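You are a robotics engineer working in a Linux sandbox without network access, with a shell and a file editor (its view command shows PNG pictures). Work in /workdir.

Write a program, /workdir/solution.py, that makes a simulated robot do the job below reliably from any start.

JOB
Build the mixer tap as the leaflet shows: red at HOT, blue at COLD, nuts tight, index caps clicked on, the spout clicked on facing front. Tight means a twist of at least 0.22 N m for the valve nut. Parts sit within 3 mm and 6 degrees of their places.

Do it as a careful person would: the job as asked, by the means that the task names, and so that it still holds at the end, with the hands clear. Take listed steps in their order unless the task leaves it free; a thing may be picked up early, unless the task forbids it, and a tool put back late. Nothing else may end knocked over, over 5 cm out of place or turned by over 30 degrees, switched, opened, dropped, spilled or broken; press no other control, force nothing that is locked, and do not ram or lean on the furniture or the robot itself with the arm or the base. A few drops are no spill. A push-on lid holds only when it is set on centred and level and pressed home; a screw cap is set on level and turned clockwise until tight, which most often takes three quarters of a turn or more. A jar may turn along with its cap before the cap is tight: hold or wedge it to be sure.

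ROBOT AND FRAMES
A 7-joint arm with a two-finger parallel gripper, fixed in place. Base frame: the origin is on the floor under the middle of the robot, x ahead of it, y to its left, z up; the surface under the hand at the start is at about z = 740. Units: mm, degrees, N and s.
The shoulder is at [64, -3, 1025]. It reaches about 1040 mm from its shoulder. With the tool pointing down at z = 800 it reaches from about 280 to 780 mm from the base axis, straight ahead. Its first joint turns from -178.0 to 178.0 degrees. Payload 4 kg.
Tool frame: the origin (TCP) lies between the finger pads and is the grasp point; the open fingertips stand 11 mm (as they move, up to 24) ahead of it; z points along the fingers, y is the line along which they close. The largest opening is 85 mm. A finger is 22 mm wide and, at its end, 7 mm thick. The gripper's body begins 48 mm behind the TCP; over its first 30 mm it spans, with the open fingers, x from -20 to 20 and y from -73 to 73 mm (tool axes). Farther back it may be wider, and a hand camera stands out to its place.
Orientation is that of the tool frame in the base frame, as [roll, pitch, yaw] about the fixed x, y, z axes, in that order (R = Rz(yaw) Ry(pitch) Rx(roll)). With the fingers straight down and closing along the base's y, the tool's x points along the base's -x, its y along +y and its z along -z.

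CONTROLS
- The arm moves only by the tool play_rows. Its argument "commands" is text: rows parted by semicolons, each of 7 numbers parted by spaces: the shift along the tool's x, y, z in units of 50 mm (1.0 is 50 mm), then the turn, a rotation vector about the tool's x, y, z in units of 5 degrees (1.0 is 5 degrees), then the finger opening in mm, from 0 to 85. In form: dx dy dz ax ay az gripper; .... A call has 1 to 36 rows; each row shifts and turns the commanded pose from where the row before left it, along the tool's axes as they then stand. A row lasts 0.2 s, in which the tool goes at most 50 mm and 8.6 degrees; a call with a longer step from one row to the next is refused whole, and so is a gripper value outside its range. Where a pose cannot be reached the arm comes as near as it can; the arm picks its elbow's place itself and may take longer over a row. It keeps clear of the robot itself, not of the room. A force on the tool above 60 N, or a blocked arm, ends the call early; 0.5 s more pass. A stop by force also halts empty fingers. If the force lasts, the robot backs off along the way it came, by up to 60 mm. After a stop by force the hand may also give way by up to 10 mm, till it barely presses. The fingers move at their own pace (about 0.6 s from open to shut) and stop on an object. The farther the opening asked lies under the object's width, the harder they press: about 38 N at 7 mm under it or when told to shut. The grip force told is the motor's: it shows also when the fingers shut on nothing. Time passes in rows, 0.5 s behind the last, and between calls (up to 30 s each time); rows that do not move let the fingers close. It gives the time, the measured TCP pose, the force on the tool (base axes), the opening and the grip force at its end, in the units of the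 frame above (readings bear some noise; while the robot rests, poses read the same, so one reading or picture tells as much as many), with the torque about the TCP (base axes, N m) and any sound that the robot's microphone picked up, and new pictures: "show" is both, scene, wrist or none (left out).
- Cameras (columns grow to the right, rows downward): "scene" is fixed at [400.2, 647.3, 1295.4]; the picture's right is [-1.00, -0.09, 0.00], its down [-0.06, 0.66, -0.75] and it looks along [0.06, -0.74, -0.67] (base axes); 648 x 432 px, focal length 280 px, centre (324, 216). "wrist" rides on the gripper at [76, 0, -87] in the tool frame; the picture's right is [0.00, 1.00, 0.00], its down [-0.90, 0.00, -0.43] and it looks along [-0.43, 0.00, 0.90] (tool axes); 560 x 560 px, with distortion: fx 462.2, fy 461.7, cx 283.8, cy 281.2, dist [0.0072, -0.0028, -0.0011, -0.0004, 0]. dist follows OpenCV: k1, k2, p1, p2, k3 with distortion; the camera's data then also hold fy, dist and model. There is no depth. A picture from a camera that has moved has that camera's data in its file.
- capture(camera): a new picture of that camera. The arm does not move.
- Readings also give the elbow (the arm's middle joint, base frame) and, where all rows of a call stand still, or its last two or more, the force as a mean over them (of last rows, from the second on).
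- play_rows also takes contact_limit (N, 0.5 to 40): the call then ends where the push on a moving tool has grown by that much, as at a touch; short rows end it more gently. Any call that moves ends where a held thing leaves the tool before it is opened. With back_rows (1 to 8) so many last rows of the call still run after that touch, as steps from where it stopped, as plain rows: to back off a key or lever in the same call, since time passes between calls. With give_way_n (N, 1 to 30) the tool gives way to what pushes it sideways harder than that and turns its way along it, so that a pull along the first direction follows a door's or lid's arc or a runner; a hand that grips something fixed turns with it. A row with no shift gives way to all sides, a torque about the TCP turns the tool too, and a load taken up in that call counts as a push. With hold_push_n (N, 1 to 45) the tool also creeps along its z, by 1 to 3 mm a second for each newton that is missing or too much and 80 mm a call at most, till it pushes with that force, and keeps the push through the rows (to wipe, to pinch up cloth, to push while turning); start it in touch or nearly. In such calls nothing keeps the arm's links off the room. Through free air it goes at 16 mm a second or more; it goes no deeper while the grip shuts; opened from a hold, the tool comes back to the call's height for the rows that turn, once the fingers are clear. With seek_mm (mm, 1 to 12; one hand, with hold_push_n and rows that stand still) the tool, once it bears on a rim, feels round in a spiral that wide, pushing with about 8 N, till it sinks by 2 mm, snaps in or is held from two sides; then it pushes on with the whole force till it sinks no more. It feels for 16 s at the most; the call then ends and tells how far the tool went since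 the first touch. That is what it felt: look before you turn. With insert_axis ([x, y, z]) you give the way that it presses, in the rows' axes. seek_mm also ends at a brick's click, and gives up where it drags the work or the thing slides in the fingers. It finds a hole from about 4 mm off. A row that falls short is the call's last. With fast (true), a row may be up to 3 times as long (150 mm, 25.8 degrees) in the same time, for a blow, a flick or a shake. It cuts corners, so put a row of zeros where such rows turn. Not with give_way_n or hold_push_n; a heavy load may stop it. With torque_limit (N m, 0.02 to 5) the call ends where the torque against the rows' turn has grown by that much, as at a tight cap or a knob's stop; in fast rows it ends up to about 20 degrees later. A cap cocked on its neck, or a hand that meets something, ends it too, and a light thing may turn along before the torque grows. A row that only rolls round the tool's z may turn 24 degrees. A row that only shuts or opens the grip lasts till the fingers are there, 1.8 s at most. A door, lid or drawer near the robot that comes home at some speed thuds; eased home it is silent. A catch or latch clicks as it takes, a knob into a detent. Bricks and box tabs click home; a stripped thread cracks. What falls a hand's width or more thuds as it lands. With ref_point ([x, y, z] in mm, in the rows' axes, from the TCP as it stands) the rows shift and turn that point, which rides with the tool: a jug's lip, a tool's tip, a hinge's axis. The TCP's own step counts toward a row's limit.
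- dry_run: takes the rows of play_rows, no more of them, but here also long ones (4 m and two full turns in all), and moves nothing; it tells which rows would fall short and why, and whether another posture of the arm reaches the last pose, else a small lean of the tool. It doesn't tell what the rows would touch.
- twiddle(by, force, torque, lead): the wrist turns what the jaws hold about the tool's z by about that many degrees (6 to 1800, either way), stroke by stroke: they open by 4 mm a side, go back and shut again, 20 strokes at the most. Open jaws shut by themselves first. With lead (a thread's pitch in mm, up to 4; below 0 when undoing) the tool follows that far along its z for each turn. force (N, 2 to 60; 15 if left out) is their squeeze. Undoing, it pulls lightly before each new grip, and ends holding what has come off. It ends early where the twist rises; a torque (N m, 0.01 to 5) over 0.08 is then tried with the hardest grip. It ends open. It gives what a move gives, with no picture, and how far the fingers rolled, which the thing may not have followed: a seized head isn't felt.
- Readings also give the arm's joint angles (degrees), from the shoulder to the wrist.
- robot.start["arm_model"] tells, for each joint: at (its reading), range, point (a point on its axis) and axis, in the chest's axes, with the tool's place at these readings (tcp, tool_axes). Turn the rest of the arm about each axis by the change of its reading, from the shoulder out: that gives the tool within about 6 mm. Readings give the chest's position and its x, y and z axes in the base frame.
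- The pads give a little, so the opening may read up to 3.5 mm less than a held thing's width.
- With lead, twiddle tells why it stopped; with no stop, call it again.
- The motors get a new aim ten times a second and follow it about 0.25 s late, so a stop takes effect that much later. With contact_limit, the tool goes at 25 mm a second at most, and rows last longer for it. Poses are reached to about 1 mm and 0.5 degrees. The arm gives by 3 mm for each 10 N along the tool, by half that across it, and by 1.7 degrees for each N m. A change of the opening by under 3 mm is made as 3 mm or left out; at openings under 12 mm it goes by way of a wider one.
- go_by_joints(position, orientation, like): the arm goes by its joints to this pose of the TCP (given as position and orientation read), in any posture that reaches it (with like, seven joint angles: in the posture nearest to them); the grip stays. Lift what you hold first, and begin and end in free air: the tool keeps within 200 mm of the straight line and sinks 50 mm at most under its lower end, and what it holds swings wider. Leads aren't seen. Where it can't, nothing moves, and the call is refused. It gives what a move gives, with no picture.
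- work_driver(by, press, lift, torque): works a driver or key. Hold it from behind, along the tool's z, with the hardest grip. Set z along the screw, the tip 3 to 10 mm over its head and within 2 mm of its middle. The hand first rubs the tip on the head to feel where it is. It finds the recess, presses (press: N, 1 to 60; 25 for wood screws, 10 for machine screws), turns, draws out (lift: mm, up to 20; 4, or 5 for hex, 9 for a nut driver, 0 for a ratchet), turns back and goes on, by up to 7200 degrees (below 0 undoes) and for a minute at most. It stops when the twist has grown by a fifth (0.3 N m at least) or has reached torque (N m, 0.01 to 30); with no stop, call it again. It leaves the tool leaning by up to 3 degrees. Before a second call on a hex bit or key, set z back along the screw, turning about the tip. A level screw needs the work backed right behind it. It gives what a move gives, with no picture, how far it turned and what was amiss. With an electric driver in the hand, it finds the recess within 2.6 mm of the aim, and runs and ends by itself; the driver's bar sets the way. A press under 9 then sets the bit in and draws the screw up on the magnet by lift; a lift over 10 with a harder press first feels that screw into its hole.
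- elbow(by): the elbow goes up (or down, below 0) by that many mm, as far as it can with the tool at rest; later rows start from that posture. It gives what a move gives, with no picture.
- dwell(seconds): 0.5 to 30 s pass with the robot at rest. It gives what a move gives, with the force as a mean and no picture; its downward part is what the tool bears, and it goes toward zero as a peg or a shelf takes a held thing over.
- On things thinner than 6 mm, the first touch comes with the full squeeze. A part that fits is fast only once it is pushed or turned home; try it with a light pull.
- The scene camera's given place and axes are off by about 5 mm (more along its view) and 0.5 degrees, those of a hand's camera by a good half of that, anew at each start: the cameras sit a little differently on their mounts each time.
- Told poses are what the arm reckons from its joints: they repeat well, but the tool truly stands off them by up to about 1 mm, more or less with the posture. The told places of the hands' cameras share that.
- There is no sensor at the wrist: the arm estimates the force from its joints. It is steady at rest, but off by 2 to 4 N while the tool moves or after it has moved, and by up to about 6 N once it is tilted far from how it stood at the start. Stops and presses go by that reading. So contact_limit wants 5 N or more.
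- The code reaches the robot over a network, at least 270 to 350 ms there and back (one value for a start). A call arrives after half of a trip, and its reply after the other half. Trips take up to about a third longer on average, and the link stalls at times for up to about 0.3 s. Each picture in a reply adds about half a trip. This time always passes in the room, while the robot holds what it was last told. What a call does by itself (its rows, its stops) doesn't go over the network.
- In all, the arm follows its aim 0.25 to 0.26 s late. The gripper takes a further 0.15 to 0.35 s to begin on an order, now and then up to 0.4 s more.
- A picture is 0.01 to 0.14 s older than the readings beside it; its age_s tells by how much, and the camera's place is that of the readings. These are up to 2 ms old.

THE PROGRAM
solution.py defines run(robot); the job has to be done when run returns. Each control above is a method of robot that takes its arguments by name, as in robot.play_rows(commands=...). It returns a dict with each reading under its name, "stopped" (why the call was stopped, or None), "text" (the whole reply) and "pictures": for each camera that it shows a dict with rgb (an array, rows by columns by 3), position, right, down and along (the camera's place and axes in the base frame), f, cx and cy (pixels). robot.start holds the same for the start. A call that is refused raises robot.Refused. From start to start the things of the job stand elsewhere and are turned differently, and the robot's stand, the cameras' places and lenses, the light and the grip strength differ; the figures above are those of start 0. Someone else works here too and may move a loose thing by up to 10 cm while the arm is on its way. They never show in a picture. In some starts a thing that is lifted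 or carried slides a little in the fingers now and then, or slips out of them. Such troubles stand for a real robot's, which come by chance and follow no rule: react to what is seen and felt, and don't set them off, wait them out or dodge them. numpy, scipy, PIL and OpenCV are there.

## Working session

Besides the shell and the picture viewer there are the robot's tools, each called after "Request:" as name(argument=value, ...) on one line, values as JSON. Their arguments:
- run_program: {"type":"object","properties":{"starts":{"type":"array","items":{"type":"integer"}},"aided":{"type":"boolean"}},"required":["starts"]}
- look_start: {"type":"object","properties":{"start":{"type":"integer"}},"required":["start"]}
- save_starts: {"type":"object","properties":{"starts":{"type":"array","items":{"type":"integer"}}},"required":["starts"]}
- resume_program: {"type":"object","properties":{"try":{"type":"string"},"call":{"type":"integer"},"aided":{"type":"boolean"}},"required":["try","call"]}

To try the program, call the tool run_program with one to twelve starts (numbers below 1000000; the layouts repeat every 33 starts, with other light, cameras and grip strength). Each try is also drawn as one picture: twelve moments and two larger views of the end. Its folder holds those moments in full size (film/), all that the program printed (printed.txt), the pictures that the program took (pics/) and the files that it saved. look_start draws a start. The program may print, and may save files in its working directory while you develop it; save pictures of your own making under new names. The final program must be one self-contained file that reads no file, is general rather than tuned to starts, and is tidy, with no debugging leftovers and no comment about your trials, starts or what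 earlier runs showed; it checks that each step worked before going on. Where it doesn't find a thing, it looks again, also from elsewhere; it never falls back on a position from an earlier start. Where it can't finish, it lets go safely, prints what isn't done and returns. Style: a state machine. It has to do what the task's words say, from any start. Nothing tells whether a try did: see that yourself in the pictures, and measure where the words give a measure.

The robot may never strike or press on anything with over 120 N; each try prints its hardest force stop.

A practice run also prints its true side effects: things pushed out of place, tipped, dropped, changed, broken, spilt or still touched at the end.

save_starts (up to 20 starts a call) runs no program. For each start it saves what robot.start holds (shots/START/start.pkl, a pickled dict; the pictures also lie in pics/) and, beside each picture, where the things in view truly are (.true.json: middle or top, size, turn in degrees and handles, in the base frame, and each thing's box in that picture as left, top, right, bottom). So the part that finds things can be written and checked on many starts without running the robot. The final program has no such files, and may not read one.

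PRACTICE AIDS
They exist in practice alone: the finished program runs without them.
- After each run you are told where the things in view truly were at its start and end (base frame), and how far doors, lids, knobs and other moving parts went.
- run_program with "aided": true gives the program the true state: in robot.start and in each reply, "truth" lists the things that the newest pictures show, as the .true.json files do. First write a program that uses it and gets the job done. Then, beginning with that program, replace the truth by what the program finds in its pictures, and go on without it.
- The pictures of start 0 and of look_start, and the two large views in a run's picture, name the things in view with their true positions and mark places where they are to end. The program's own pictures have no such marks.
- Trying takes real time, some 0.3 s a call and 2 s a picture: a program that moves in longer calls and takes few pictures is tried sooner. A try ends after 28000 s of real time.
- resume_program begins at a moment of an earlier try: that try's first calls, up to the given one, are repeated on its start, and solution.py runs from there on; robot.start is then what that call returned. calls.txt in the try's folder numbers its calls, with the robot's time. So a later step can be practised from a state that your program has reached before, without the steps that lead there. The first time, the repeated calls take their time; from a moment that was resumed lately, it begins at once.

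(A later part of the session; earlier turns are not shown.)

```bash
cd /workdir; cat src/60_job.py
```

```text
# ---------------------------------------------------------------- the job

TOUCH = 10.0            # N at which a part that is being fitted has met something
BUMP = 14.0             # N at which the moving hand has met something
MOST_PUSH = 32.0        # N on a part that has to click
MOST_TORQUE = 1.0       # N m on a part that is being aimed
MOST_TWIST = 6.0        # degrees by which a handle or the spout may stand askew
MOST_SETBACKS = 20      # in one step
SURVEY_HEIGHT = 450.0
# The spots that are photographed, in the plate's frame, and the slant of the view; glare spoils any one view.
SURVEY = ([(-130, y, 0) for y in (330, 110, -110, -330)] + [(150, y, 0) for y in (-330, -110, 110, 330)]
          + [(110, y, 24) for y in (240, 0, -240)] + [(-130, y, -21) for y in (-240, 0, 240)]
          + [(x, y, 10) for y in (600, -600) for x in (-160, 60)])
# Poses from which the camera is calibrated on the tap: x, y, height, heading and lean in the plate's frame.
CALIBRATION_POSES = [(-60, 0, 190, 0, 40), (0, 0, 210, 0, 0), (0, 0, 210, 95, 0), (0, 90, 160, 90, 0),
                     (0, 0, 210, -95, 0), (0, -90, 160, -90, 0)]


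class Job:
    """The state machine. Each state is a method that returns the next state, or None at the end."""

    def __init__(self, robot):
        self.robot = robot
        self.hand, self.arm, self.world = Hand(robot), Kinematics(robot.start), World()
        self.planner = Planner(self.arm, self.world)
        self.mount = np.zeros(6)
        self.outlooks = []      # the poses from which the bench is surveyed
        self.views = []         # what they showed at first
        self.suspects = []      # where a lost part may be, and how it seems to lie
        self.todo = list(STEPS)
        self.setbacks = 0
        self.part = None        # the part of the present step, where it last stood
        self.access = None      # the hand's way to it
        self.hold = None        # how it sits in the hand, while it does
        self.turned = False     # whether it has been tightened or aimed since it was fitted
        self.next_check = None  # the state that checks it, once it is on the tap

    @property
    def kind(self):
        return self.todo[0][0]

    @property
    def station(self):
        return self.todo[0][1]

    def run(self):
        state = self.seek_tap
        while state:
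            try:
                state = state()
            except (Dropped, Trouble, ValueError, ArithmeticError, self.robot.Refused) as problem:
                state = self.setback(problem)
        for kind, station in self.todo:
            print(f"Not done: {kind.name} ({station})")

    def count_setback(self, problem):
        print(f"{self.kind.name} ({self.station}): {problem}" if self.todo else problem)
        self.setbacks += 1

    def setback(self, problem):
        """Chooses the state in which to go on after something went wrong."""
        self.count_setback(problem)
        self.suspects = []
        if isinstance(problem, Dropped) and self.hold:
            over_its_place = apart(self.foot(), self.world.station(self.station)) < 12
            self.hold = None
            if over_its_place:
                self.count_in()
        if self.setbacks > MOST_SETBACKS + 3:
            return self.let_go
        return self.set_down if self.hold else self.withdraw

    def count_in(self):
        self.part = self.world.seated(self.kind, self.station)
        if self.kind is SPOUT:
            self.part.yaw = self.access.heading - self.access.hold.spin
        self.world.fitted.append(self.part)
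        self.turned, self.next_check = False, self.check_spout if self.kind is SPOUT else self.check

    # ------------------------------------------------------------ moving and looking

    def guarded(self, pose, step=10.0, rest=1):
        if self.hand.move(pose, step, rest, contact_limit=BUMP) or apart3(self.hand.pose, pose) > 5:
            raise Trouble("the hand was stopped on its way")

    def within_reach(self, pose):
        return self.arm.eased(pose) or pose

    def retreat(self, pose, step=10.0):
        self.hand.move(self.within_reach(pose), step, 2)

    def close_on(self, width, tolerance=2.5):
        self.hand.grip(0)
        if abs(self.hand.gap - width) > tolerance:
            raise Trouble(f"the fingers closed to {self.hand.gap:.0f} mm, not on it")

    def travel(self, goal):
        """Goes to a pose over whatever stands on the bench. Once risen, it plans anew from how the joints stand."""
        hand = self.hand
        if goal is None or not self.planner.reaches(goal):
            raise Trouble("the place is out of reach")
        if apart3(hand.aim, goal) < 3 and angle_between(hand.aim, goal) < 2:
            return
        spheres = np.vstack([hand_spheres(hand.gap)] + ([self.hold.spheres()] if self.hold else []))
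        straight = bool(self.hold) and self.hold.kind is SPOUT
        while True:
            across, joints = self.planner.route(hand.aim, hand.joints, goal, spheres, straight)
            if apart3(across[0], hand.aim) < 0.5:
                break
            self.guarded(across[0])
        stopped = hand.play(across[1:]) if joints is None else hand.swing(across, joints)
        if stopped:
            if stopped != OUT_OF_REACH:
                self.planner.floor = max(across[0][0][2], across[-1][0][2]) + 90
            raise Trouble("the arm was stopped on its way")
        if apart3(hand.aim, goal) > 0.5:
            self.guarded(goal, rest=2)

    def look(self, pose=None):
        if pose is not None:
            self.travel(pose)
        picture = self.robot.capture(camera="wrist")["pictures"]["wrist"]
        return View(picture, self.hand.pose, self.hand.gap, self.mount)

    def look_down(self, spots, height=SURVEY_HEIGHT, slant=0.0):
        """Views of these spots on the bench, as far as the arm reaches."""
        self.hand.grip(85)
        poses = [self.planner.view(spot, height, slant) for spot in spots]
        return [self.look(pose) for pose in poses if pose]

    def look_closely(self, part):
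        """Unhindered views of a part from up to four sides; along its axis where it lies on its side."""
        planner, middle = self.planner, part.spots.mean(0)
        blocks = self.world.blocks(without=Thing(part.foot, 0, part.kind))
        facing = self.arm.azimuth(middle)
        first = bearing(part.axes[:, 2]) if 30 < part.tilt < 150 else facing + 40
        distance = 400 if part.kind is SPOUT else 260
        poses = []
        for heading in sorted(first + np.arange(0, 360, 90), key=lambda heading: wrap(heading - facing)):
            tries = [planner.view(middle, distance + back, slant, heading + aside)
                     for back, slant in ((0, 27), (60, 12)) for aside in (0, 30, -30)]
            poses += [pose for pose in tries if pose and planner.sees(pose, middle, blocks)][:1]
        poses += [planner.view(middle, distance + 80, slant) for slant in (30, 15, 0)[len(poses):]]
        self.hand.grip(85)
        return [self.look(pose) for pose in poses if pose]

    def look_at_stand(self):
        """The spout, if it is on its stand."""
        stand = self.world.stand
        views = self.look_down([stand.point([0, ARCH, 0])], 420, 20)
        return views and spout_on_stand(views, stand)

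    def reach_for(self, part):
        """Chooses the upright hand's way to a part on the tap, and returns the poses on it."""
        self.access = self.planner.access(Hold.planned(part.kind, 0), part)
        if not self.access:
            raise Trouble("there is no room for the hand above it")
        return self.planner.ends(self.access, part.place)

    def foot(self):
        """Where the held part's foot is."""
        position, rotation = self.hand.pose
        return position + rotation @ self.hold.foot

    # ------------------------------------------------------------ states: getting to know the bench

    def seek_tap(self):
        """Sweeps over the bench, first towards the robot's front, till two sockets show the tap's labels."""
        start, sockets = self.arm.azimuth(self.robot.start["position"]), []
        for radius, swing in itertools.product((560, 700, 630), (0, -20, -40, -60, -80, -100, 20, 40, 60, 80)):
            spot = self.arm.shoulder + about_z(start + swing * np.copysign(1, start)) @ [radius, 0, 0]
            for view in self.look_down([at_height(spot, BENCH)], 480, 18):
                for socket in find_sockets(view):
                    for tap in [plate_between(socket, other) for other in sockets
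                                if abs(apart(socket, other) - 2 * SOCKET_Y) < 8]:
                        for side in [hot_side(closer, tap) for closer in self.look_down([tap.place], 480, 18)]:
                            if side:
                                self.world.tap, self.world.hot_side = tap, side
                                return self.survey
                    sockets.append(socket)
        print("The tap was not found.")
        return None

    def survey(self):
        """Photographs the bench round the tap and finds the tall things in the arm's way."""
        world = self.world
        self.outlooks = [pose for x, y, slant in SURVEY
                         if (pose := self.planner.view(world.tap.point([x, y, 0]), SURVEY_HEIGHT, slant))]
        self.views = [self.look(pose) for pose in self.outlooks]
        world.leaflet = find_leaflet(self.views, world.tap)
        for spot in ((125, -60, 0), (125, 60, 0), (125, -180, 0), (125, 180, 0)):
            world.stand = world.stand or find_stand(self.look_down([world.tap.point(spot)], 420, 20), world.tap)
        if not world.stand:
            raise Trouble("the spout's stand was not found")
        world.loose = [world.stand]
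        return self.calibrate

    def calibrate(self):
        """Measures the tap and the camera's mount from all round, then lists the loose parts."""
        world = self.world
        poses = [(world.tap.point(pose[:3]), attitude(world.tap.yaw + pose[3], pose[4])) for pose in CALIBRATION_POSES]
        views = [self.look(pose) for pose in poses if self.planner.reaches(pose)]
        mount, tap, share = fit_camera(views + self.views[1:3], world.tap)
        if share < 0.5:
            raise Trouble("the tap does not match its pictures")
        self.mount, world.tap = mount, tap
        for view in self.views:
            view.remount(mount)
        world.leaflet = world.leaflet and fit_leaflet(self.views, world.leaflet)
        world.take_stock(self.views)
        world.upright = [part.place for part in world.loose]
        return self.choose

    # ------------------------------------------------------------ states: one part

    def choose(self):
        """Chooses the part for the present step, and how to grip it."""
        parts = [part for part in self.world.loose if part.kind is self.kind]
        ways = [(access, part) for part in parts
                if self.world.trusts(part) and (access := self.planner.grasp(part, self.station))]
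        if ways:
            self.access, self.part = min(ways, key=lambda way: way[0].cost - 30 * min(way[1].score, SURE))
            return self.approach
        self.suspects = [Fallen.like(part) for part in parts]
        return self.examine if parts else self.search

    def approach(self):
        """Goes to the part and measures its place from close by."""
        part = self.part
        on_stand = self.look_at_stand() if self.kind is SPOUT else None
        self.hand.grip(open_for(self.kind))
        view = self.look(self.planner.ends(self.access, part.place)[0])
        seen = on_stand if self.kind is SPOUT else find_again(view, part)
        if not seen:
            raise Trouble("it is not where it was seen")
        part.place, part.yaw = seen.place, seen.yaw
        self.world.notice(view, 150)
        self.access.heading = min(self.planner.headings(self.access.hold, part),
                                  key=lambda heading: abs(wrap(heading - self.access.heading)))
        return self.grasp

    def grasp(self):
        hand, planned = self.hand, self.access.hold
        _, gate, pose = self.planner.ends(self.access, self.part.place)
        self.planner.misses.append(pose)    # till the fingers have it
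        self.guarded(self.within_reach(backed(gate, 0.6 * LOOK_BACK)))
        self.guarded(gate)
        if self.access.slide.any():
            self.guarded(pose)
        self.close_on(self.kind.width)
        self.planner.misses.pop()
        position, rotation = hand.pose
        foot = planned.foot if self.kind is HANDLE else rotation.T @ (self.part.place - position) * [1, 0, 1]
        self.hold = Hold(self.kind, planned.lean, foot)
        self.world.clear_spot(self.kind, self.part.place)
        hand.move(gate, 6, 0)
        self.retreat(lifted(gate, 45), 8)
        return self.carry

    def carry(self):
        """Brings the part over its place on the tap."""
        self.access = self.planner.placing(self.hold, self.station)
        if not self.access:
            raise Trouble("its place is out of reach")
        self.travel(self.hold.pose(self.planner.hover(self.kind, self.station), self.access.heading))
        return self.fit

    def fit(self):
        """Lowers the part till it rests; where it sticks at the rim, the hand feels for the way in.

        The spout is only set on loosely, to be aimed before it clicks.
        """
        hand, kind = self.hand, self.kind
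        hand.snapped = False
        lowest = self.world.station(self.station, kind.seat + (4 if kind is SPOUT else -10))
        bottom, _ = self.hold.pose(lowest, self.access.heading)
        for width in (5, 8, 12, None):
            hand.shift((bottom - hand.aim[0]) * UP, 2, 0, contact_limit=TOUCH)
            if hand.snapped or self.foot()[2] - BENCH < kind.entry - 4:
                return self.release
            if width:
                hand.seek(width)
        raise Trouble("it does not go on")

    def push_home(self):
        hand = self.hand
        for _ in range(9):
            if hand.snapped or hand.force[2] > MOST_PUSH:
                break
            hand.shift(-3 * UP, 1.5)
        return hand.snapped

    def let_off(self):
        """Opens the hand on a part that has come to rest, and backs it off."""
        self.hand.unload()
        self.hand.grip(open_for(self.kind))
        self.hold = None
        self.retreat(backed(self.hand.aim, LOOK_BACK))

    def release(self):
        self.let_off()
        self.count_in()
        return self.tighten if self.kind is NUT else self.next_check

    def check(self):
        """Feels with the fingertips how high the part sits. A cap that has not clicked is pressed home."""
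        hand, kind, part = self.hand, self.kind, self.part
        above, _, (_, rotation) = self.reach_for(part)
        self.travel(above)
        hand.grip(kind.straddle)
        seated = part.point([0, 0, kind.height + fingertip(kind.straddle) - NUT_TRAVEL * (kind is NUT)])
        if not hand.move((seated + 12 * UP, rotation), 10, 0, contact_limit=TOUCH):
            hand.move((seated - 14 * UP, rotation), 2, 0, contact_limit=TOUCH)
        clicked = not kind.clicks or hand.pose[0][2] > seated[2] - 2.5 and self.push_home()
        excess = hand.pose[0][2] - seated[2]
        hand.move(above, 10)
        if abs(excess) < 2.5 and clicked:
            if kind is NUT and not self.turned:
                return self.tighten
            return self.check_handle if kind is HANDLE else self.advance
        self.count_setback(f"its top is felt {excess:+.0f} mm off its place" if clicked else "it does not click")
        if self.setbacks > MOST_SETBACKS:
            return self.finish
        if kind is NUT and 0 < excess < NUT_TRAVEL + 2:
            return self.tighten
        self.world.fitted.remove(part)
        if excess < -2.5:
            return self.search
        part.place[2] += excess
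        hand.grip(open_for(kind))
        return self.grasp

    def check_handle(self):
        """Looks whether the handle's arms stand square to the plate."""
        part, self.next_check = self.part, self.check_handle
        self.hand.grip(open_for(HANDLE))
        view = self.look(self.reach_for(part)[0])
        turns = [Thing(part.place, yaw) for yaw in range(0, 90, 2)]
        part.yaw = fit_upright(arms_outline(), [view], turns, 0.5, 0.3, 1.5).yaw
        twist = self.world.twist(part)
        if abs(twist) < (MOST_TWIST if self.turned else MOST_TWIST / 2):
            return self.advance
        if self.turned:
            self.turned = False
            raise Trouble(f"it stands {twist:+.0f} degrees askew")
        return self.aim

    def check_spout(self):
        """Looks whether the spout is on the tap and which way it faces."""
        hand, part = self.hand, self.part
        hand.grip(85)
        poses = [self.planner.view(part.point([0, ARCH, 80]), 330, 30, self.world.tap.yaw + side) for side in (-50, 50)]
        views = [self.look(pose) for pose in poses if pose] or self.look_down([part.place], 400, 20)
        seen = spout_on_tap(views, part.place)
        if not seen:
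            self.world.fitted.remove(part)
            raise Trouble("it is not on the tap")
        part.yaw = seen.yaw
        if not hand.snapped:
            return self.aim
        if abs(self.world.twist(part)) < MOST_TWIST:
            return self.advance
        self.count_setback(f"it is locked {self.world.twist(part):+.0f} degrees off the front")
        return self.finish

    def aim(self):
        """Turns a handle square, or the loose spout to the front, where it is pushed down till it clicks."""
        hand, kind, part = self.hand, self.kind, self.part
        access = self.planner.grasp(part)
        if not access:
            raise Trouble("there is no room to turn it")
        above, _, pose = self.planner.ends(access, part.place)
        hand.grip(open_for(kind))
        self.travel(above)
        self.guarded(pose)
        self.close_on(kind.width)
        twist = self.world.twist(part)
        hand.play([access.hold.pose(part.place, access.heading - share * twist)
                   for share in np.linspace(0, 1, 4 + int(abs(twist) / 3))], torque_limit=MOST_TORQUE)
        part.yaw -= twist
        if kind is SPOUT and not self.push_home():
            raise Trouble("it does not click")
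        self.turned = True
        self.let_off()
        return self.next_check

    def tighten(self):
        """Turns the nut down stroke by stroke, till strokes keep ending at the tight twist.

        The torque reading is noisy, so it takes two such stops at the thread's end and three in a row before it.
        """
        hand, hold = self.hand, Hold.planned(NUT, 0)
        first, length = self.planner.nut_stroke(self.part.place)

        def pose(turned, heading):
            return hold.pose(self.part.place - min(NUT_PITCH * turned / 360, NUT_TRAVEL) * UP, heading)

        hand.grip(open_for(NUT))
        self.travel(lifted(pose(0, first), 60))
        self.guarded(pose(0, first))
        turned, stops, tight = 0.0, 0, False
        while not tight:
            if turned > 2500:
                raise Trouble("it does not screw down")
            self.close_on(NUT.width)
            stopped = hand.play([pose(turned + angle, first - angle) for angle in range(15, length + 1, 15)],
                                torque_limit=NUT_TORQUE)
            stroke = wrap(first - length / 2 - bearing(hand.aim[1][:, 0])) + length / 2
            turned += stroke
            at_end = turned > NUT_THREAD
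            stops = bool(stopped) + (stops if at_end or stopped and stroke < 45 else 0)
            tight = stops >= (2 if at_end else 3)
            hand.grip(open_for(NUT))
            hand.move(pose(turned, first - stroke), 6, 0)
            if not tight:
                hand.play([pose(turned, first - angle) for angle in np.linspace(stroke, 0, int(stroke / 20) + 2)[1:]])
                hand.trim()
        self.turned = True
        hand.move(lifted(hand.aim, LOOK_BACK), 10)
        return self.check

    def advance(self):
        """Goes on to the next step. After the last, the handles are looked at again, as they turn at a touch."""
        if self.todo.pop(0)[0] is SPOUT:
            self.todo = [step for step in STEPS if step[0] is HANDLE]
        self.setbacks, self.turned, self.hand.snapped = 0, False, False
        if not self.todo:
            return self.finish
        self.part = self.world.fitted_at(self.kind, self.station)
        return self.check_handle if self.part else self.choose

    # ------------------------------------------------------------ states: a part that has moved or fallen

    def search(self):
        """Photographs the bench again and lists what has changed there and may be the part."""
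        world = self.world
        world.loose = [part for part in world.loose if part.kind is not SPOUT or self.kind is not SPOUT]
        if self.kind is SPOUT and self.look_at_stand():
            world.loose.append(world.stand)
            world.upright.append(world.stand.place)
            return self.choose
        self.hand.grip(85)
        views = [self.look(pose) for pose in self.outlooks]
        spots = world.tap.point([(x, y, 0) for x, y, _ in SURVEY[:8]]) + about_z(100 * self.setbacks) @ [45, 0, 0]
        world.take_stock(views + (self.look_down(spots) if self.setbacks % 3 == 2 else []))
        grid = world.tap.point([[(x, y, 10) for x in range(-400, 421, 3)] for y in range(-860, 861, 3)])
        poses = []
        for place in find_changes(views, self.views, grid)[:6]:
            seeing = [view for view in views if view.sample(view.clear, view.project(place))]
            nearest = sorted(seeing, key=lambda view: apart(view.position, place))[:3]
            poses += [find_pose(self.kind, nearest, place, world.ground)] if nearest else []
        least = 0.03 - 0.01 * self.setbacks     # the longer it takes, the fainter the likeness that gets a closer look
        self.suspects = sorted((pose for pose in poses if pose.score > least), key=lambda pose: -pose.score)[:3]
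        self.suspects += [Fallen.like(part) for part in world.loose if part.kind is self.kind]
        return self.examine

    def examine(self):
        """Looks closely at where the part may be, to learn whether it is there and how it lies."""
        world, kind = self.world, self.kind
        if not self.suspects:
            raise Trouble("it is nowhere to be seen")
        guess = self.suspects.pop(0)
        views = self.look_closely(guess)
        part = views and find_pose(kind, views, guess.waist, world.ground, [(guess.foot, guess.axes)])
        if not part or part.score < 0.04:
            world.loose = [other for other in world.loose
                           if other.kind is not kind or apart(other.place, guess.foot) > 6]
            return self.examine
        if kind is RING and part.tilt > 90:
            part = part.flipped()
        world.clear_spot(kind, part.spots)
        standing = Thing(at_height(part.foot, BENCH), bearing(part.axes[:, 0]), kind, 1.0)
        if part.tilt < 6 and part.foot[2] < BENCH + 5 and self.planner.grasp(standing, self.station):
            world.loose.append(standing)
            world.upright.append(standing.place)
            return self.choose
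        self.count_setback(f"it cannot be fitted from where it lies, at a tilt of {part.tilt:.0f} degrees")
        self.part = part
        return self.pick_up

    def pick_up(self):
        """Grips a fallen part at a lean from which it can be turned towards upright."""
        hand, kind = self.hand, self.kind
        grip = self.planner.pick(self.part)
        if not grip:
            return self.drag
        strokes, hold, pose = grip
        self.planner.misses.append(pose)    # till the fingers have it
        hand.grip(kind.girth + 14)
        self.travel(self.within_reach(backed(pose, LOOK_BACK)))
        self.guarded(self.within_reach(backed(pose, 0.5 * LOOK_BACK)))
        if hand.move(pose, 5, 1, contact_limit=TOUCH):
            if apart3(hand.pose, pose) > 5:
                raise Trouble("the hand met something")
            hand.unload()
        self.close_on(kind.girth, 4)
        self.planner.misses.pop()
        position, rotation = hand.pose
        self.hold = hold
        hold.foot[::2] = (rotation.T @ (self.part.foot - position))[::2]
        self.retreat(lifted(hand.aim, 45), 6)
        return self.carry if kind is SPOUT and not strokes else self.set_down

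    def drag(self):
        """Draws a part out of a tight spot: nipped end to end, or under the shut fingertips."""
        hand, way = self.hand, self.planner.drag(self.part)
        if not way:
            raise Trouble("the fingers cannot get at it")
        opening, pose, shift = way
        hand.grip(opening)
        self.travel(backed(pose, 50))
        self.guarded(backed(pose, 12))
        if opening:
            self.guarded(pose, 4)
            hand.grip(0)
        else:
            if not hand.move(lifted(pose, 4), 2, 0, contact_limit=TOUCH):
                hand.shift(-16 * UP, 2, 0, contact_limit=TOUCH)
            hand.move((hand.pose[0] - 2 * UP, pose[1]), 2)
        hand.shift(shift, 4, contact_limit=BUMP)
        hand.grip(opening)
        hand.move(backed(hand.aim, 50), 10)
        self.part.foot = self.part.foot + shift
        self.suspects = [self.part]
        return self.withdraw

    def set_down(self):
        """Sets the held part on a free place, as nearly upright as the hand can, or back on the spout's stand."""
        hand, hold, stand = self.hand, self.hold, self.world.stand
        if self.part is stand:
            self.suspects, pose = [], hold.pose(stand.place, stand.yaw)
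        else:
            rest, pose = self.planner.site(hold, self.foot(), self.station)
            self.suspects = [rest]
        self.travel(lifted(pose, 45))
        hand.move(lifted(pose, -8), 2, 0, contact_limit=TOUCH)
        hand.unload()
        return self.withdraw

    # ------------------------------------------------------------ states: setbacks and the end

    def withdraw(self):
        """Opens the hand and backs it off, to try the step anew or to give up."""
        hand = self.hand
        hand.grip(hand.gap + 14 * bool(hand.opening == 0))
        self.hold = None
        if hand.pose[0][2] < BENCH + 200:
            self.retreat(backed(hand.aim, 50))
        elif hand.pose[0][2] > BENCH + 290 and apart(hand.pose[0], self.arm.shoulder) < HANDY - 100:
            hand.shift(about_z(self.arm.azimuth(hand.pose[0])) @ [50, 0, 0])
        if self.setbacks > MOST_SETBACKS or not self.todo:
            return self.finish
        if not self.world.upright and not self.world.fitted:
            return self.survey if self.world.tap else self.seek_tap
        if any(part is self.part for part in self.world.fitted):
            return self.next_check
        return self.examine if self.suspects else self.search

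    def let_go(self):
        """The last resort: lowers whatever the hand holds till it touches, opens and rises."""
        hand = self.hand
        try:
            if self.hold:
                hand.move((at_height(hand.aim[0], BENCH), hand.aim[1]), 4, 0, contact_limit=TOUCH)
            hand.grip(hand.gap + 14)
            hand.move(backed(hand.aim, LOOK_BACK), 10, contact_limit=BUMP)
        except (Dropped, self.robot.Refused) as problem:
            print(problem)
        return None

    def finish(self):
        """Leaves the hand well clear of the tap."""
        if self.world.tap:
            self.travel(self.planner.view(self.world.tap.place, SURVEY_HEIGHT, 15))
        return None


def run(robot):
    Job(robot).run()
```

```bash
cd /workdir; cat src/10_head.py src/20_parts.py src/30_arm.py
```

```text
"""Builds the mixer tap in the leaflet's order.

The hand camera finds the tap's plate, is calibrated on it and then finds every part.
A state machine takes the parts one by one through find, grasp, carry, fit and check.
Units are mm, degrees, N and N m; poses are (position, rotation matrix) in the base frame.
"""
import itertools
from dataclasses import dataclass

import cv2
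import numpy as np
from scipy.optimize import least_squares
from scipy.spatial.transform import Rotation

BENCH = 740.0
UP = np.array([0.0, 0.0, 1.0])


# ---------------------------------------------------------------- geometry

def wrap(angle, period=360.0):
    return (angle + period / 2) % period - period / 2


def turn(vector):
    """Rotation matrix of a rotation vector in degrees."""
    return cv2.Rodrigues(np.radians(np.asarray(vector, float)))[0]


def turn_vector(matrix):
    return Rotation.from_matrix(matrix).as_rotvec(degrees=True)


def about_z(angle):
    return turn([0, 0, angle])


def about_x(angle):
    return turn([angle, 0, 0])


def about_y(angle):
    return turn([0, angle, 0])


def bearing(vector):
    return float(np.degrees(np.arctan2(vector[1], vector[0])))


def unit(vector):
    return vector / np.linalg.norm(vector, axis=-1, keepdims=True)


def at_height(point, z):
    return np.array([point[0], point[1], z], float)


def apart(a, b):
    """Level distance between two points."""
    return float(np.hypot(a[0] - b[0], a[1] - b[1]))


def apart3(a, b):
    """Distance between the positions of two poses."""
    return float(np.linalg.norm(a[0] - b[0]))


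def angle_between(a, b):
    """Angle between the rotations of two poses."""
    return float(np.linalg.norm(turn_vector(a[1].T @ b[1])))


def attitude(heading, lean=0.0):
    """Fingers down and the camera towards `heading`; the fingertips lean that way too."""
    return about_z(heading) @ about_y(-lean) @ np.diag([1.0, -1.0, -1.0])


def line(start, end, step, angle_step=6.0):
    """Poses from one pose (left out) straight to another, in steps no longer than given."""
    shift, spin = end[0] - start[0], turn_vector(start[1].T @ end[1])
    n = int(np.ceil(max(np.linalg.norm(shift) / step, np.linalg.norm(spin) / angle_step, 1)))
    return [(start[0] + shift * k / n, start[1] @ turn(spin * k / n)) for k in range(1, n + 1)]


# ---------------------------------------------------------------- the tap and its parts

@dataclass(frozen=True)
class Kind:
    """A kind of part. Heights count from its foot, those of its place on the tap from the bench."""
    name: str
    shape: tuple    # (radius, top) of the upright cylinders that enclose it
    rims: tuple     # (height, radius) of the level circles that show from above
    width: float    # gap of the fingers on it
    tips: float     # height of the fingertips on it
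    entry: float    # height of its foot where it would stick if it were off centre
    seat: float     # height of its foot where it comes to rest
    straddle: float  # gap at which the fingertips land on its top once it is fitted
    colour: str = ""

    @property
    def height(self):
        return max(top for _, top in self.shape)

    @property
    def waist(self):
        """The height at which it is gripped when it has fallen."""
        return RISER - 9 if self.name == "spout" else self.shape[0][1] / 2

    @property
    def girth(self):
        """The gap of the fingers on it when it has fallen."""
        return self.width if self.name == "spout" else 2 * self.shape[0][0] - 0.5

    @property
    def slack(self):
        """How far it can slide down in the fingers and still be held."""
        return min(self.height - self.tips - 5, 28)

    @property
    def clicks(self):
        return self.name.endswith(("cap", "spout"))

    def level_rims(self, foot=0.0):
        return [(0, 0, foot + height, radius) for height, radius in self.rims]


RED_VALVE, BLUE_VALVE = (Kind(f"{colour} valve", ((11.2, 20), (5, 62)), ((20, 11), (61.5, 4.4)),
                              10, 28, 74, 54, 0, colour) for colour in ("red", "blue"))
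NUT = Kind("valve nut", ((20.6, 16),), ((16, 20.5), (16, 5.2)), 40.3, 3, 103, 68, 18)
SHROUD = Kind("valve shroud", ((25.2, 26),), ((26, 24.9), (26, 5.5)), 49, 8, 92, 60, 18)
HANDLE = Kind("cross handle", ((29, 21),), ((21, 11.4), (21, 5.3)), 33, 5, 116, 86, 16)
RED_CAP, BLUE_CAP = (Kind(f"{colour} index cap", ((9.5, 14),), ((13, 8.5),), 18.9, 3, 116, 107.3, 0, colour)
                     for colour in ("red", "blue"))
RING = Kind("bearing ring", ((17.6, 9),), ((9, 17.6), (8.5, 10.8)), 34.6, 2, 110, 68, 26)
COLLAR = Kind("spout collar", ((22, 14),), ((14, 21.8), (14, 11)), 43.8, 3, 110, 68, 28)
SPOUT = Kind("spout", ((14.5, 34), (10, 99)), (), 19.6, 70, 110, 82, 0)

STEPS = [(RED_VALVE, "hot"), (BLUE_VALVE, "cold"), (NUT, "hot"), (NUT, "cold"),
         (SHROUD, "hot"), (SHROUD, "cold"), (HANDLE, "hot"), (HANDLE, "cold"),
         (RED_CAP, "hot"), (BLUE_CAP, "cold"), (RING, "middle"), (COLLAR, "middle"), (SPOUT, "middle")]
SMALL_KINDS = [RED_VALVE, BLUE_VALVE, NUT, SHROUD, HANDLE, RED_CAP, BLUE_CAP, RING, COLLAR]

# The body in the frame of its plate: x to the back, y to the left. Rims are (x, y, height, radius).
SOCKET_Y, PLATE_HEIGHT = 90.0, 12.0
SOCKET_RIMS = [(0, 0, 74, 16), (0, 0, 74, 12.5), (0, 0, 60, 25)]
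SPIGOT_RIMS = [(0, 0, 110, 8.5), (0, 0, 68, 22)]
PLATE_SCREWS = [(x, y, 13, 4) for x in (-42, 42) for y in (-138, 138)]
BODY_RIMS = ([(0, y, h, r) for y in (-SOCKET_Y, SOCKET_Y) for _, _, h, r in SOCKET_RIMS]
             + SPIGOT_RIMS + PLATE_SCREWS)
LABEL = (-43.0, 11.0)      # x and height of the HOT and COLD labels
ARM_HEIGHT = 11.7          # of a handle's four arms
NUT_PITCH, NUT_TRAVEL, NUT_TORQUE = 1.5, 5.0, 0.35
NUT_THREAD = 1095.0        # degrees that a nut turns from its thread's start to its end

# The spout rises from its foot and arches over along its y axis; its stand is measured from that foot.
STAND_HEIGHT, RISER, ARCH, TUBE = 12.0, 99.0, 60.4, 9.8

LEAFLET_WIDTH, LEAFLET_HEIGHT, LEAFLET_SLOPE = 420.0, 265.0, 0.45


def column(x, y, radius, top, foot=0.0):
    """Obstacles are upright blocks with round corners: x, y, radius, foot, top, half sides and yaw."""
    return x, y, radius, foot, top, 0, 0, 0


def slab(xs, ys, top):
    return np.mean(xs), np.mean(ys), 0, -20, top, np.ptp(xs) / 2, np.ptp(ys) / 2, 0


def on_arch(bend):
    """The middle of the spout's tube where it has bent by this angle."""
    return np.array([0, ARCH, RISER]) - about_x(-bend) @ [0, ARCH, 0]


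def part_blocks(kind):
    """A part as blocks about its own foot; the spout's arch runs along y."""
    blocks = [column(0, 0, radius, top) for radius, top in kind.shape]
    if kind is SPOUT:
        blocks += [column(x, y, 10.5, z + 10, z - 10) for x, y, z in map(on_arch, range(10, 181, 10))]
        blocks.append(column(0, 2 * ARCH, 13, 100, 70))
    return blocks


BODY_BLOCKS = ([slab((-55, 55), (-150, 150), PLATE_HEIGHT), slab((-13, 13), (-70, 70), 55)]
               + [column(0, y, r, top) for y in (-SOCKET_Y, SOCKET_Y) for r, top in ((25, 60), (16.5, 74))]
               + [column(0, 0, 22, 68), column(0, 0, 10.5, 110)])
STAND_BLOCKS = [slab((-25, 25), (-25, 145), 0), column(0, 0, 10, 28), column(0, 2 * ARCH, 13, 74)]
LEAFLET_LEVELS = [0, 4, 8, 13, 19, 26, 35, *range(45, int(LEAFLET_HEIGHT) + 1, 20)]
LEAFLET_BLOCKS = [slab((LEAFLET_SLOPE * foot - min(foot / 10, 5), 190), (-4 - LEAFLET_WIDTH / 2, LEAFLET_WIDTH / 2 + 4),
                       top) for foot, top in zip(LEAFLET_LEVELS, LEAFLET_LEVELS[1:])]


@dataclass(eq=False)
class Thing:
    """Where something stands: the middle of its foot and its turn about the upright."""
    place: np.ndarray
    yaw: float = 0.0
    kind: Kind = None
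    score: float = 0.0

    def point(self, offset):
        return self.place + np.asarray(offset, float) @ about_z(self.yaw).T

    def local(self, point):
        return (point - self.place) @ about_z(self.yaw)

    def blocks(self, blocks):
        """Blocks in the thing's own frame, carried over to the base frame."""
        blocks = np.array(blocks, float)
        blocks[:, :2] = self.point(blocks[:, :3] * [1, 1, 0])[:, :2]
        blocks[:, 3:5] += self.place[2]
        blocks[:, 7] += self.yaw
        return blocks


# ---------------------------------------------------------------- the arm and the hand

CAMERA_AT = np.array([76.0, 0.0, -87.0])
CAMERA_LEAN = 25.4
PAD_WIDTH = 22.0
JOINT_MARGINS = np.array([8, 8, 8, 12, 8, 6, 22])
MOST_RECLINE = 5.0      # an upper arm that leans back farther may meet the robot's body
OUT_OF_REACH = "out of reach"


def fingertip(gap):
    """How far the fingertips stand ahead of the TCP; they swing on an arc as they open."""
    return 24.4 - 57 + np.sqrt(57 ** 2 - (max(gap - 10, 0) / 2) ** 2)


def hand_spheres(gap):
    """The fingers, gripper, camera and wrist as spheres (x, y, z, radius) in the tool frame."""
    half, tip = gap / 2, fingertip(gap)
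    joints = np.array([[half + 3.5, tip - 3.5, 3.5], [half + 6.5, tip - 11, 6.5], [half + 7, tip - 34, 7],
                       [half + 18, tip - 48, 11], [max(54, half + 19), -71, 12], [25, -90, 14]])
    links = np.vstack([np.linspace(a, b, 3, endpoint=False) for a, b in zip(joints, joints[1:])])
    spheres = [(edge * (12 - r if z > tip - 20 else 7.5), side * y, z, r)
               for y, z, r in links for side in (-1, 1) for edge in (-1, 1)]
    spheres += [(0, y, -68, 21) for y in (-20, 0, 20)]
    spheres += [(0, 0, z, 39.5) for z in range(-118, -240, -18)] + [(0, 0, z, 48) for z in (-265, -290, -315)]
    spheres += [(80, 0, -97, 19), (52, 0, -110, 11), (-40, 0, -93, 17), (-40, 0, -107, 17)]
    spheres += [(56, y, -147, 17) for y in (-31, -10, 10, 31)]
    return np.array(spheres, float)


class Kinematics:
    """The arm as a shoulder, an elbow and a wrist: enough to judge reach and to choose postures."""

    def __init__(self, start):
        model = start["arm_model"]
        axes, origin = np.array(start["chest axes"]), np.array(start["chest position"])
        points = np.array(model["point"] + [model["tcp"]]) @ axes + origin
        self.shoulder = at_height(points[0], points[1][2])
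        self.upper, self.fore, self.hand = (np.linalg.norm(points[b] - points[a])
                                            for a, b in ((1, 3), (3, 5), (5, 7)))
        self.range = np.array(model["range"])

    def azimuth(self, point):
        return bearing(np.asarray(point)[:2] - self.shoulder[:2])

    def joints(self, pose, near=None):
        """Joint angles with the elbow up, or None where the pose is not comfortably reached.

        The wrist has two ways to any pose; with `near`, it keeps to the way of those angles if it can.
        """
        wrist = pose[0] - self.hand * pose[1][:, 2] - self.shoulder
        span = np.linalg.norm(wrist)
        bend = (span ** 2 - self.upper ** 2 - self.fore ** 2) / (2 * self.upper * self.fore)
        if abs(bend) >= 1:
            return None
        q4 = np.arccos(bend)
        q2 = np.arccos(wrist[2] / span) - np.arctan2(self.fore * np.sin(q4), self.upper + self.fore * bend)
        q1, q2, q4 = bearing(wrist), np.degrees(q2), np.degrees(q4)
        m = (about_z(q1) @ about_y(q2 + q4)).T @ pose[1] @ about_z(180)
        q5 = -wrap(bearing(m[:, 2]), 180)
        m = about_z(q5) @ m
        q6 = np.degrees(np.arctan2(m[0, 2], m[2, 2]))
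        q7 = -bearing((about_y(-q6) @ m)[:, 0])
        q = np.array([q1, q2, 0.0, q4, q5, q6, q7])
        if q2 < -MOST_RECLINE or np.any(np.minimum(q - self.range[:, 0], self.range[:, 1] - q) < JOINT_MARGINS):
            return None
        flipped = np.array([*q[:4], wrap(q5 + 180), -q6, wrap(q7 + 180)])
        if near is not None and abs(flipped[4] - near[4]) < 90 and np.all(np.abs(flipped) < self.range[:, 1] - 3):
            return flipped
        return q

    def pose(self, q):
        upper = about_z(q[0]) @ about_y(q[1])
        fore = upper @ about_z(-q[2]) @ about_y(q[3])
        tool = fore @ about_z(-q[4]) @ about_y(q[5]) @ about_z(180 - q[6])
        return self.shoulder + self.upper * upper[:, 2] + self.fore * fore[:, 2] + self.hand * tool[:, 2], tool

    def swing(self, start, q0, end, q1):
        """The poses passed when the joints go evenly from one posture to another."""
        off0, off1 = start[0] - self.pose(q0)[0], end[0] - self.pose(q1)[0]
        n = int(max(np.abs(q1 - q0).max() / 6, np.linalg.norm(end[0] - start[0]) / 12, 2))
        poses = []
        for t in np.linspace(0, 1, n + 1):
            position, rotation = self.pose(q0 + t * (q1 - q0))
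            poses.append((position + (1 - t) * off0 + t * off1, rotation))
        return poses

    def eased(self, pose):
        """The pose, leaning outwards, inwards or down as far as the reach demands; None if that does not help."""
        outwards = about_z(self.azimuth(pose[0])) @ [0, -1 if apart(pose[0], self.shoulder) > 450 else 1, 0]
        down = np.cross(UP, pose[1][:, 2])
        for lean, axis in itertools.product(range(0, 41, 2), (outwards, down)):
            candidate = pose[0], turn(lean * axis) @ pose[1]
            if self.joints(candidate) is not None:
                return candidate
        return None


def clearance(poses, spheres, blocks):
    """Least gap, up to 40 mm, between spheres that ride on the tool and upright blocks."""
    centres = np.concatenate([spheres[:, :3] @ r.T + p for p, r in poses])
    radii = np.tile(spheres[:, 3], len(poses))
    low = centres[:, 2] - radii < blocks[:, 4].max() + 40
    centres, radii = centres[low], radii[low]
    if not len(centres):
        return 40.0
    margin = blocks[:, 2:3] + np.hypot(blocks[:, 5:6], blocks[:, 6:7]) + 90
    near = np.all((blocks[:, :2] > centres[:, :2].min(0) - margin)
                  & (blocks[:, :2] < centres[:, :2].max(0) + margin), axis=1)
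    x, y, radius, foot, top, half_x, half_y, yaw = blocks[near].T
    offset = (centres[:, 0:1] - x + 1j * (centres[:, 1:2] - y)) * np.exp(-1j * np.radians(yaw))
    level = np.hypot(np.maximum(np.abs(offset.real) - half_x, 0), np.maximum(np.abs(offset.imag) - half_y, 0))
    upright = np.maximum(centres[:, 2:3] - top, foot - centres[:, 2:3])
    gaps = np.hypot(np.maximum(level - radius, 0), np.maximum(upright, 0)) - radii[:, None]
    return float(gaps.min(initial=40.0))


class Dropped(Exception):
    """The held part has left the fingers."""


class Trouble(Exception):
    """A step did not go as planned; the message says how."""


class Hand:
    """Moves the robot. Rows are relative, so it keeps track of the commanded pose."""

    def __init__(self, robot):
        self.robot = robot
        self.reading = robot.start
        self.aim = self.pose
        self.opening = 85.0
        self.snapped = False

    @property
    def pose(self):
        rotation = Rotation.from_euler("xyz", self.reading["orientation"], degrees=True)
        return np.array(self.reading["position"], float), rotation.as_matrix()

    @property
    def joints(self):
        return np.array(self.reading["joint angles"], float)

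    @property
    def gap(self):
        return self.reading["finger_gap"]

    @property
    def force(self):
        return np.array(self.reading.get("mean force", self.reading["ft_force"]), float)

    def take(self, reply):
        """Notes a reply and returns why the call stopped, if it did."""
        self.reading = reply
        self.snapped |= any(word in reply["text"].partition("heard")[2] for word in ("snap", "click"))
        stopped = reply["stopped"] or (OUT_OF_REACH if OUT_OF_REACH in reply["text"] else None)
        if stopped:
            self.aim = self.pose
            if "left the tool" in stopped:
                raise Dropped("it slipped out of the fingers")
        return stopped

    def play(self, poses, **options):
        """Goes through the poses, one a row. Returns why it stopped early, or None."""
        for first in range(0, len(poses), 36):
            path, rows = [self.aim] + poses[first:first + 36], []
            for (p, r), (position, rotation) in zip(path, path[1:]):
                row = [*(r.T @ (position - p) / 50), *(turn_vector(r.T @ rotation) / 5), self.opening]
                rows.append(" ".join(f"{value:.5f}" for value in row))
            reply = self.robot.play_rows(commands=";".join(rows), **options)
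            self.aim = path[-1]
            stopped = self.take(reply)
            if stopped and "on the row's line" in stopped:
                self.aim = min((pose for a, b in zip(path, path[1:]) for pose in line(a, b, 0.2)),
                               key=lambda pose: np.linalg.norm(pose[0] - self.pose[0]))
            if stopped:
                return stopped
        return None

    def move(self, pose, step=20.0, rest=1, **options):
        return self.play(line(self.aim, pose, step) + [pose] * rest, **options)

    def shift(self, offset, step=20.0, rest=1, **options):
        return self.move((self.aim[0] + offset, self.aim[1]), step, rest, **options)

    def grip(self, opening):
        self.opening = float(np.clip(opening, 0, 85))
        self.play([self.aim] * 2)

    def trim(self):
        """After a move through free air: makes up for any drift of the commanded pose."""
        if apart3(self.aim, self.pose) > 1.6:
            goal, self.aim = self.aim, self.pose
            self.move(goal, 6)

    def unload(self):
        """Takes the push off what the hand rests on."""
        self.shift((self.pose[0] - self.aim[0]) * UP, 4)

    def seek(self, width):
        """Feels round on a rim till the held part sinks."""
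        down = -self.aim[1].T @ UP
        self.play([self.aim] * 2, hold_push_n=10, seek_mm=width, insert_axis=down.tolist())
        self.aim = self.pose

    def swing(self, poses, joints):
        """Goes by the joints along these poses; in halves where they bow out too far for one call."""
        points = np.array([position for position, _ in poses])
        chord = np.linspace(points[0], points[-1], len(points))
        if len(poses) > 4 and (np.linalg.norm(points - chord, axis=1).max() > 140
                               or points[:, 2].min() < chord[:, 2].min() - 35):
            half = len(poses) // 2
            middle = self.joints + (joints - self.joints) * half / (len(poses) - 1)
            return self.swing(poses[:half + 1], middle) or self.swing(poses[half:], joints)
        angles = Rotation.from_matrix(poses[-1][1]).as_euler("xyz", degrees=True)
        try:
            reply = self.robot.go_by_joints(position=points[-1].tolist(), orientation=angles.tolist(),
                                            like=joints.tolist())
        except self.robot.Refused:
            return self.play([pose for a, b in zip(poses, poses[1:]) for pose in line(a, b, 30)] + poses[-1:])
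        self.aim = poses[-1]
        return self.take(reply)
```

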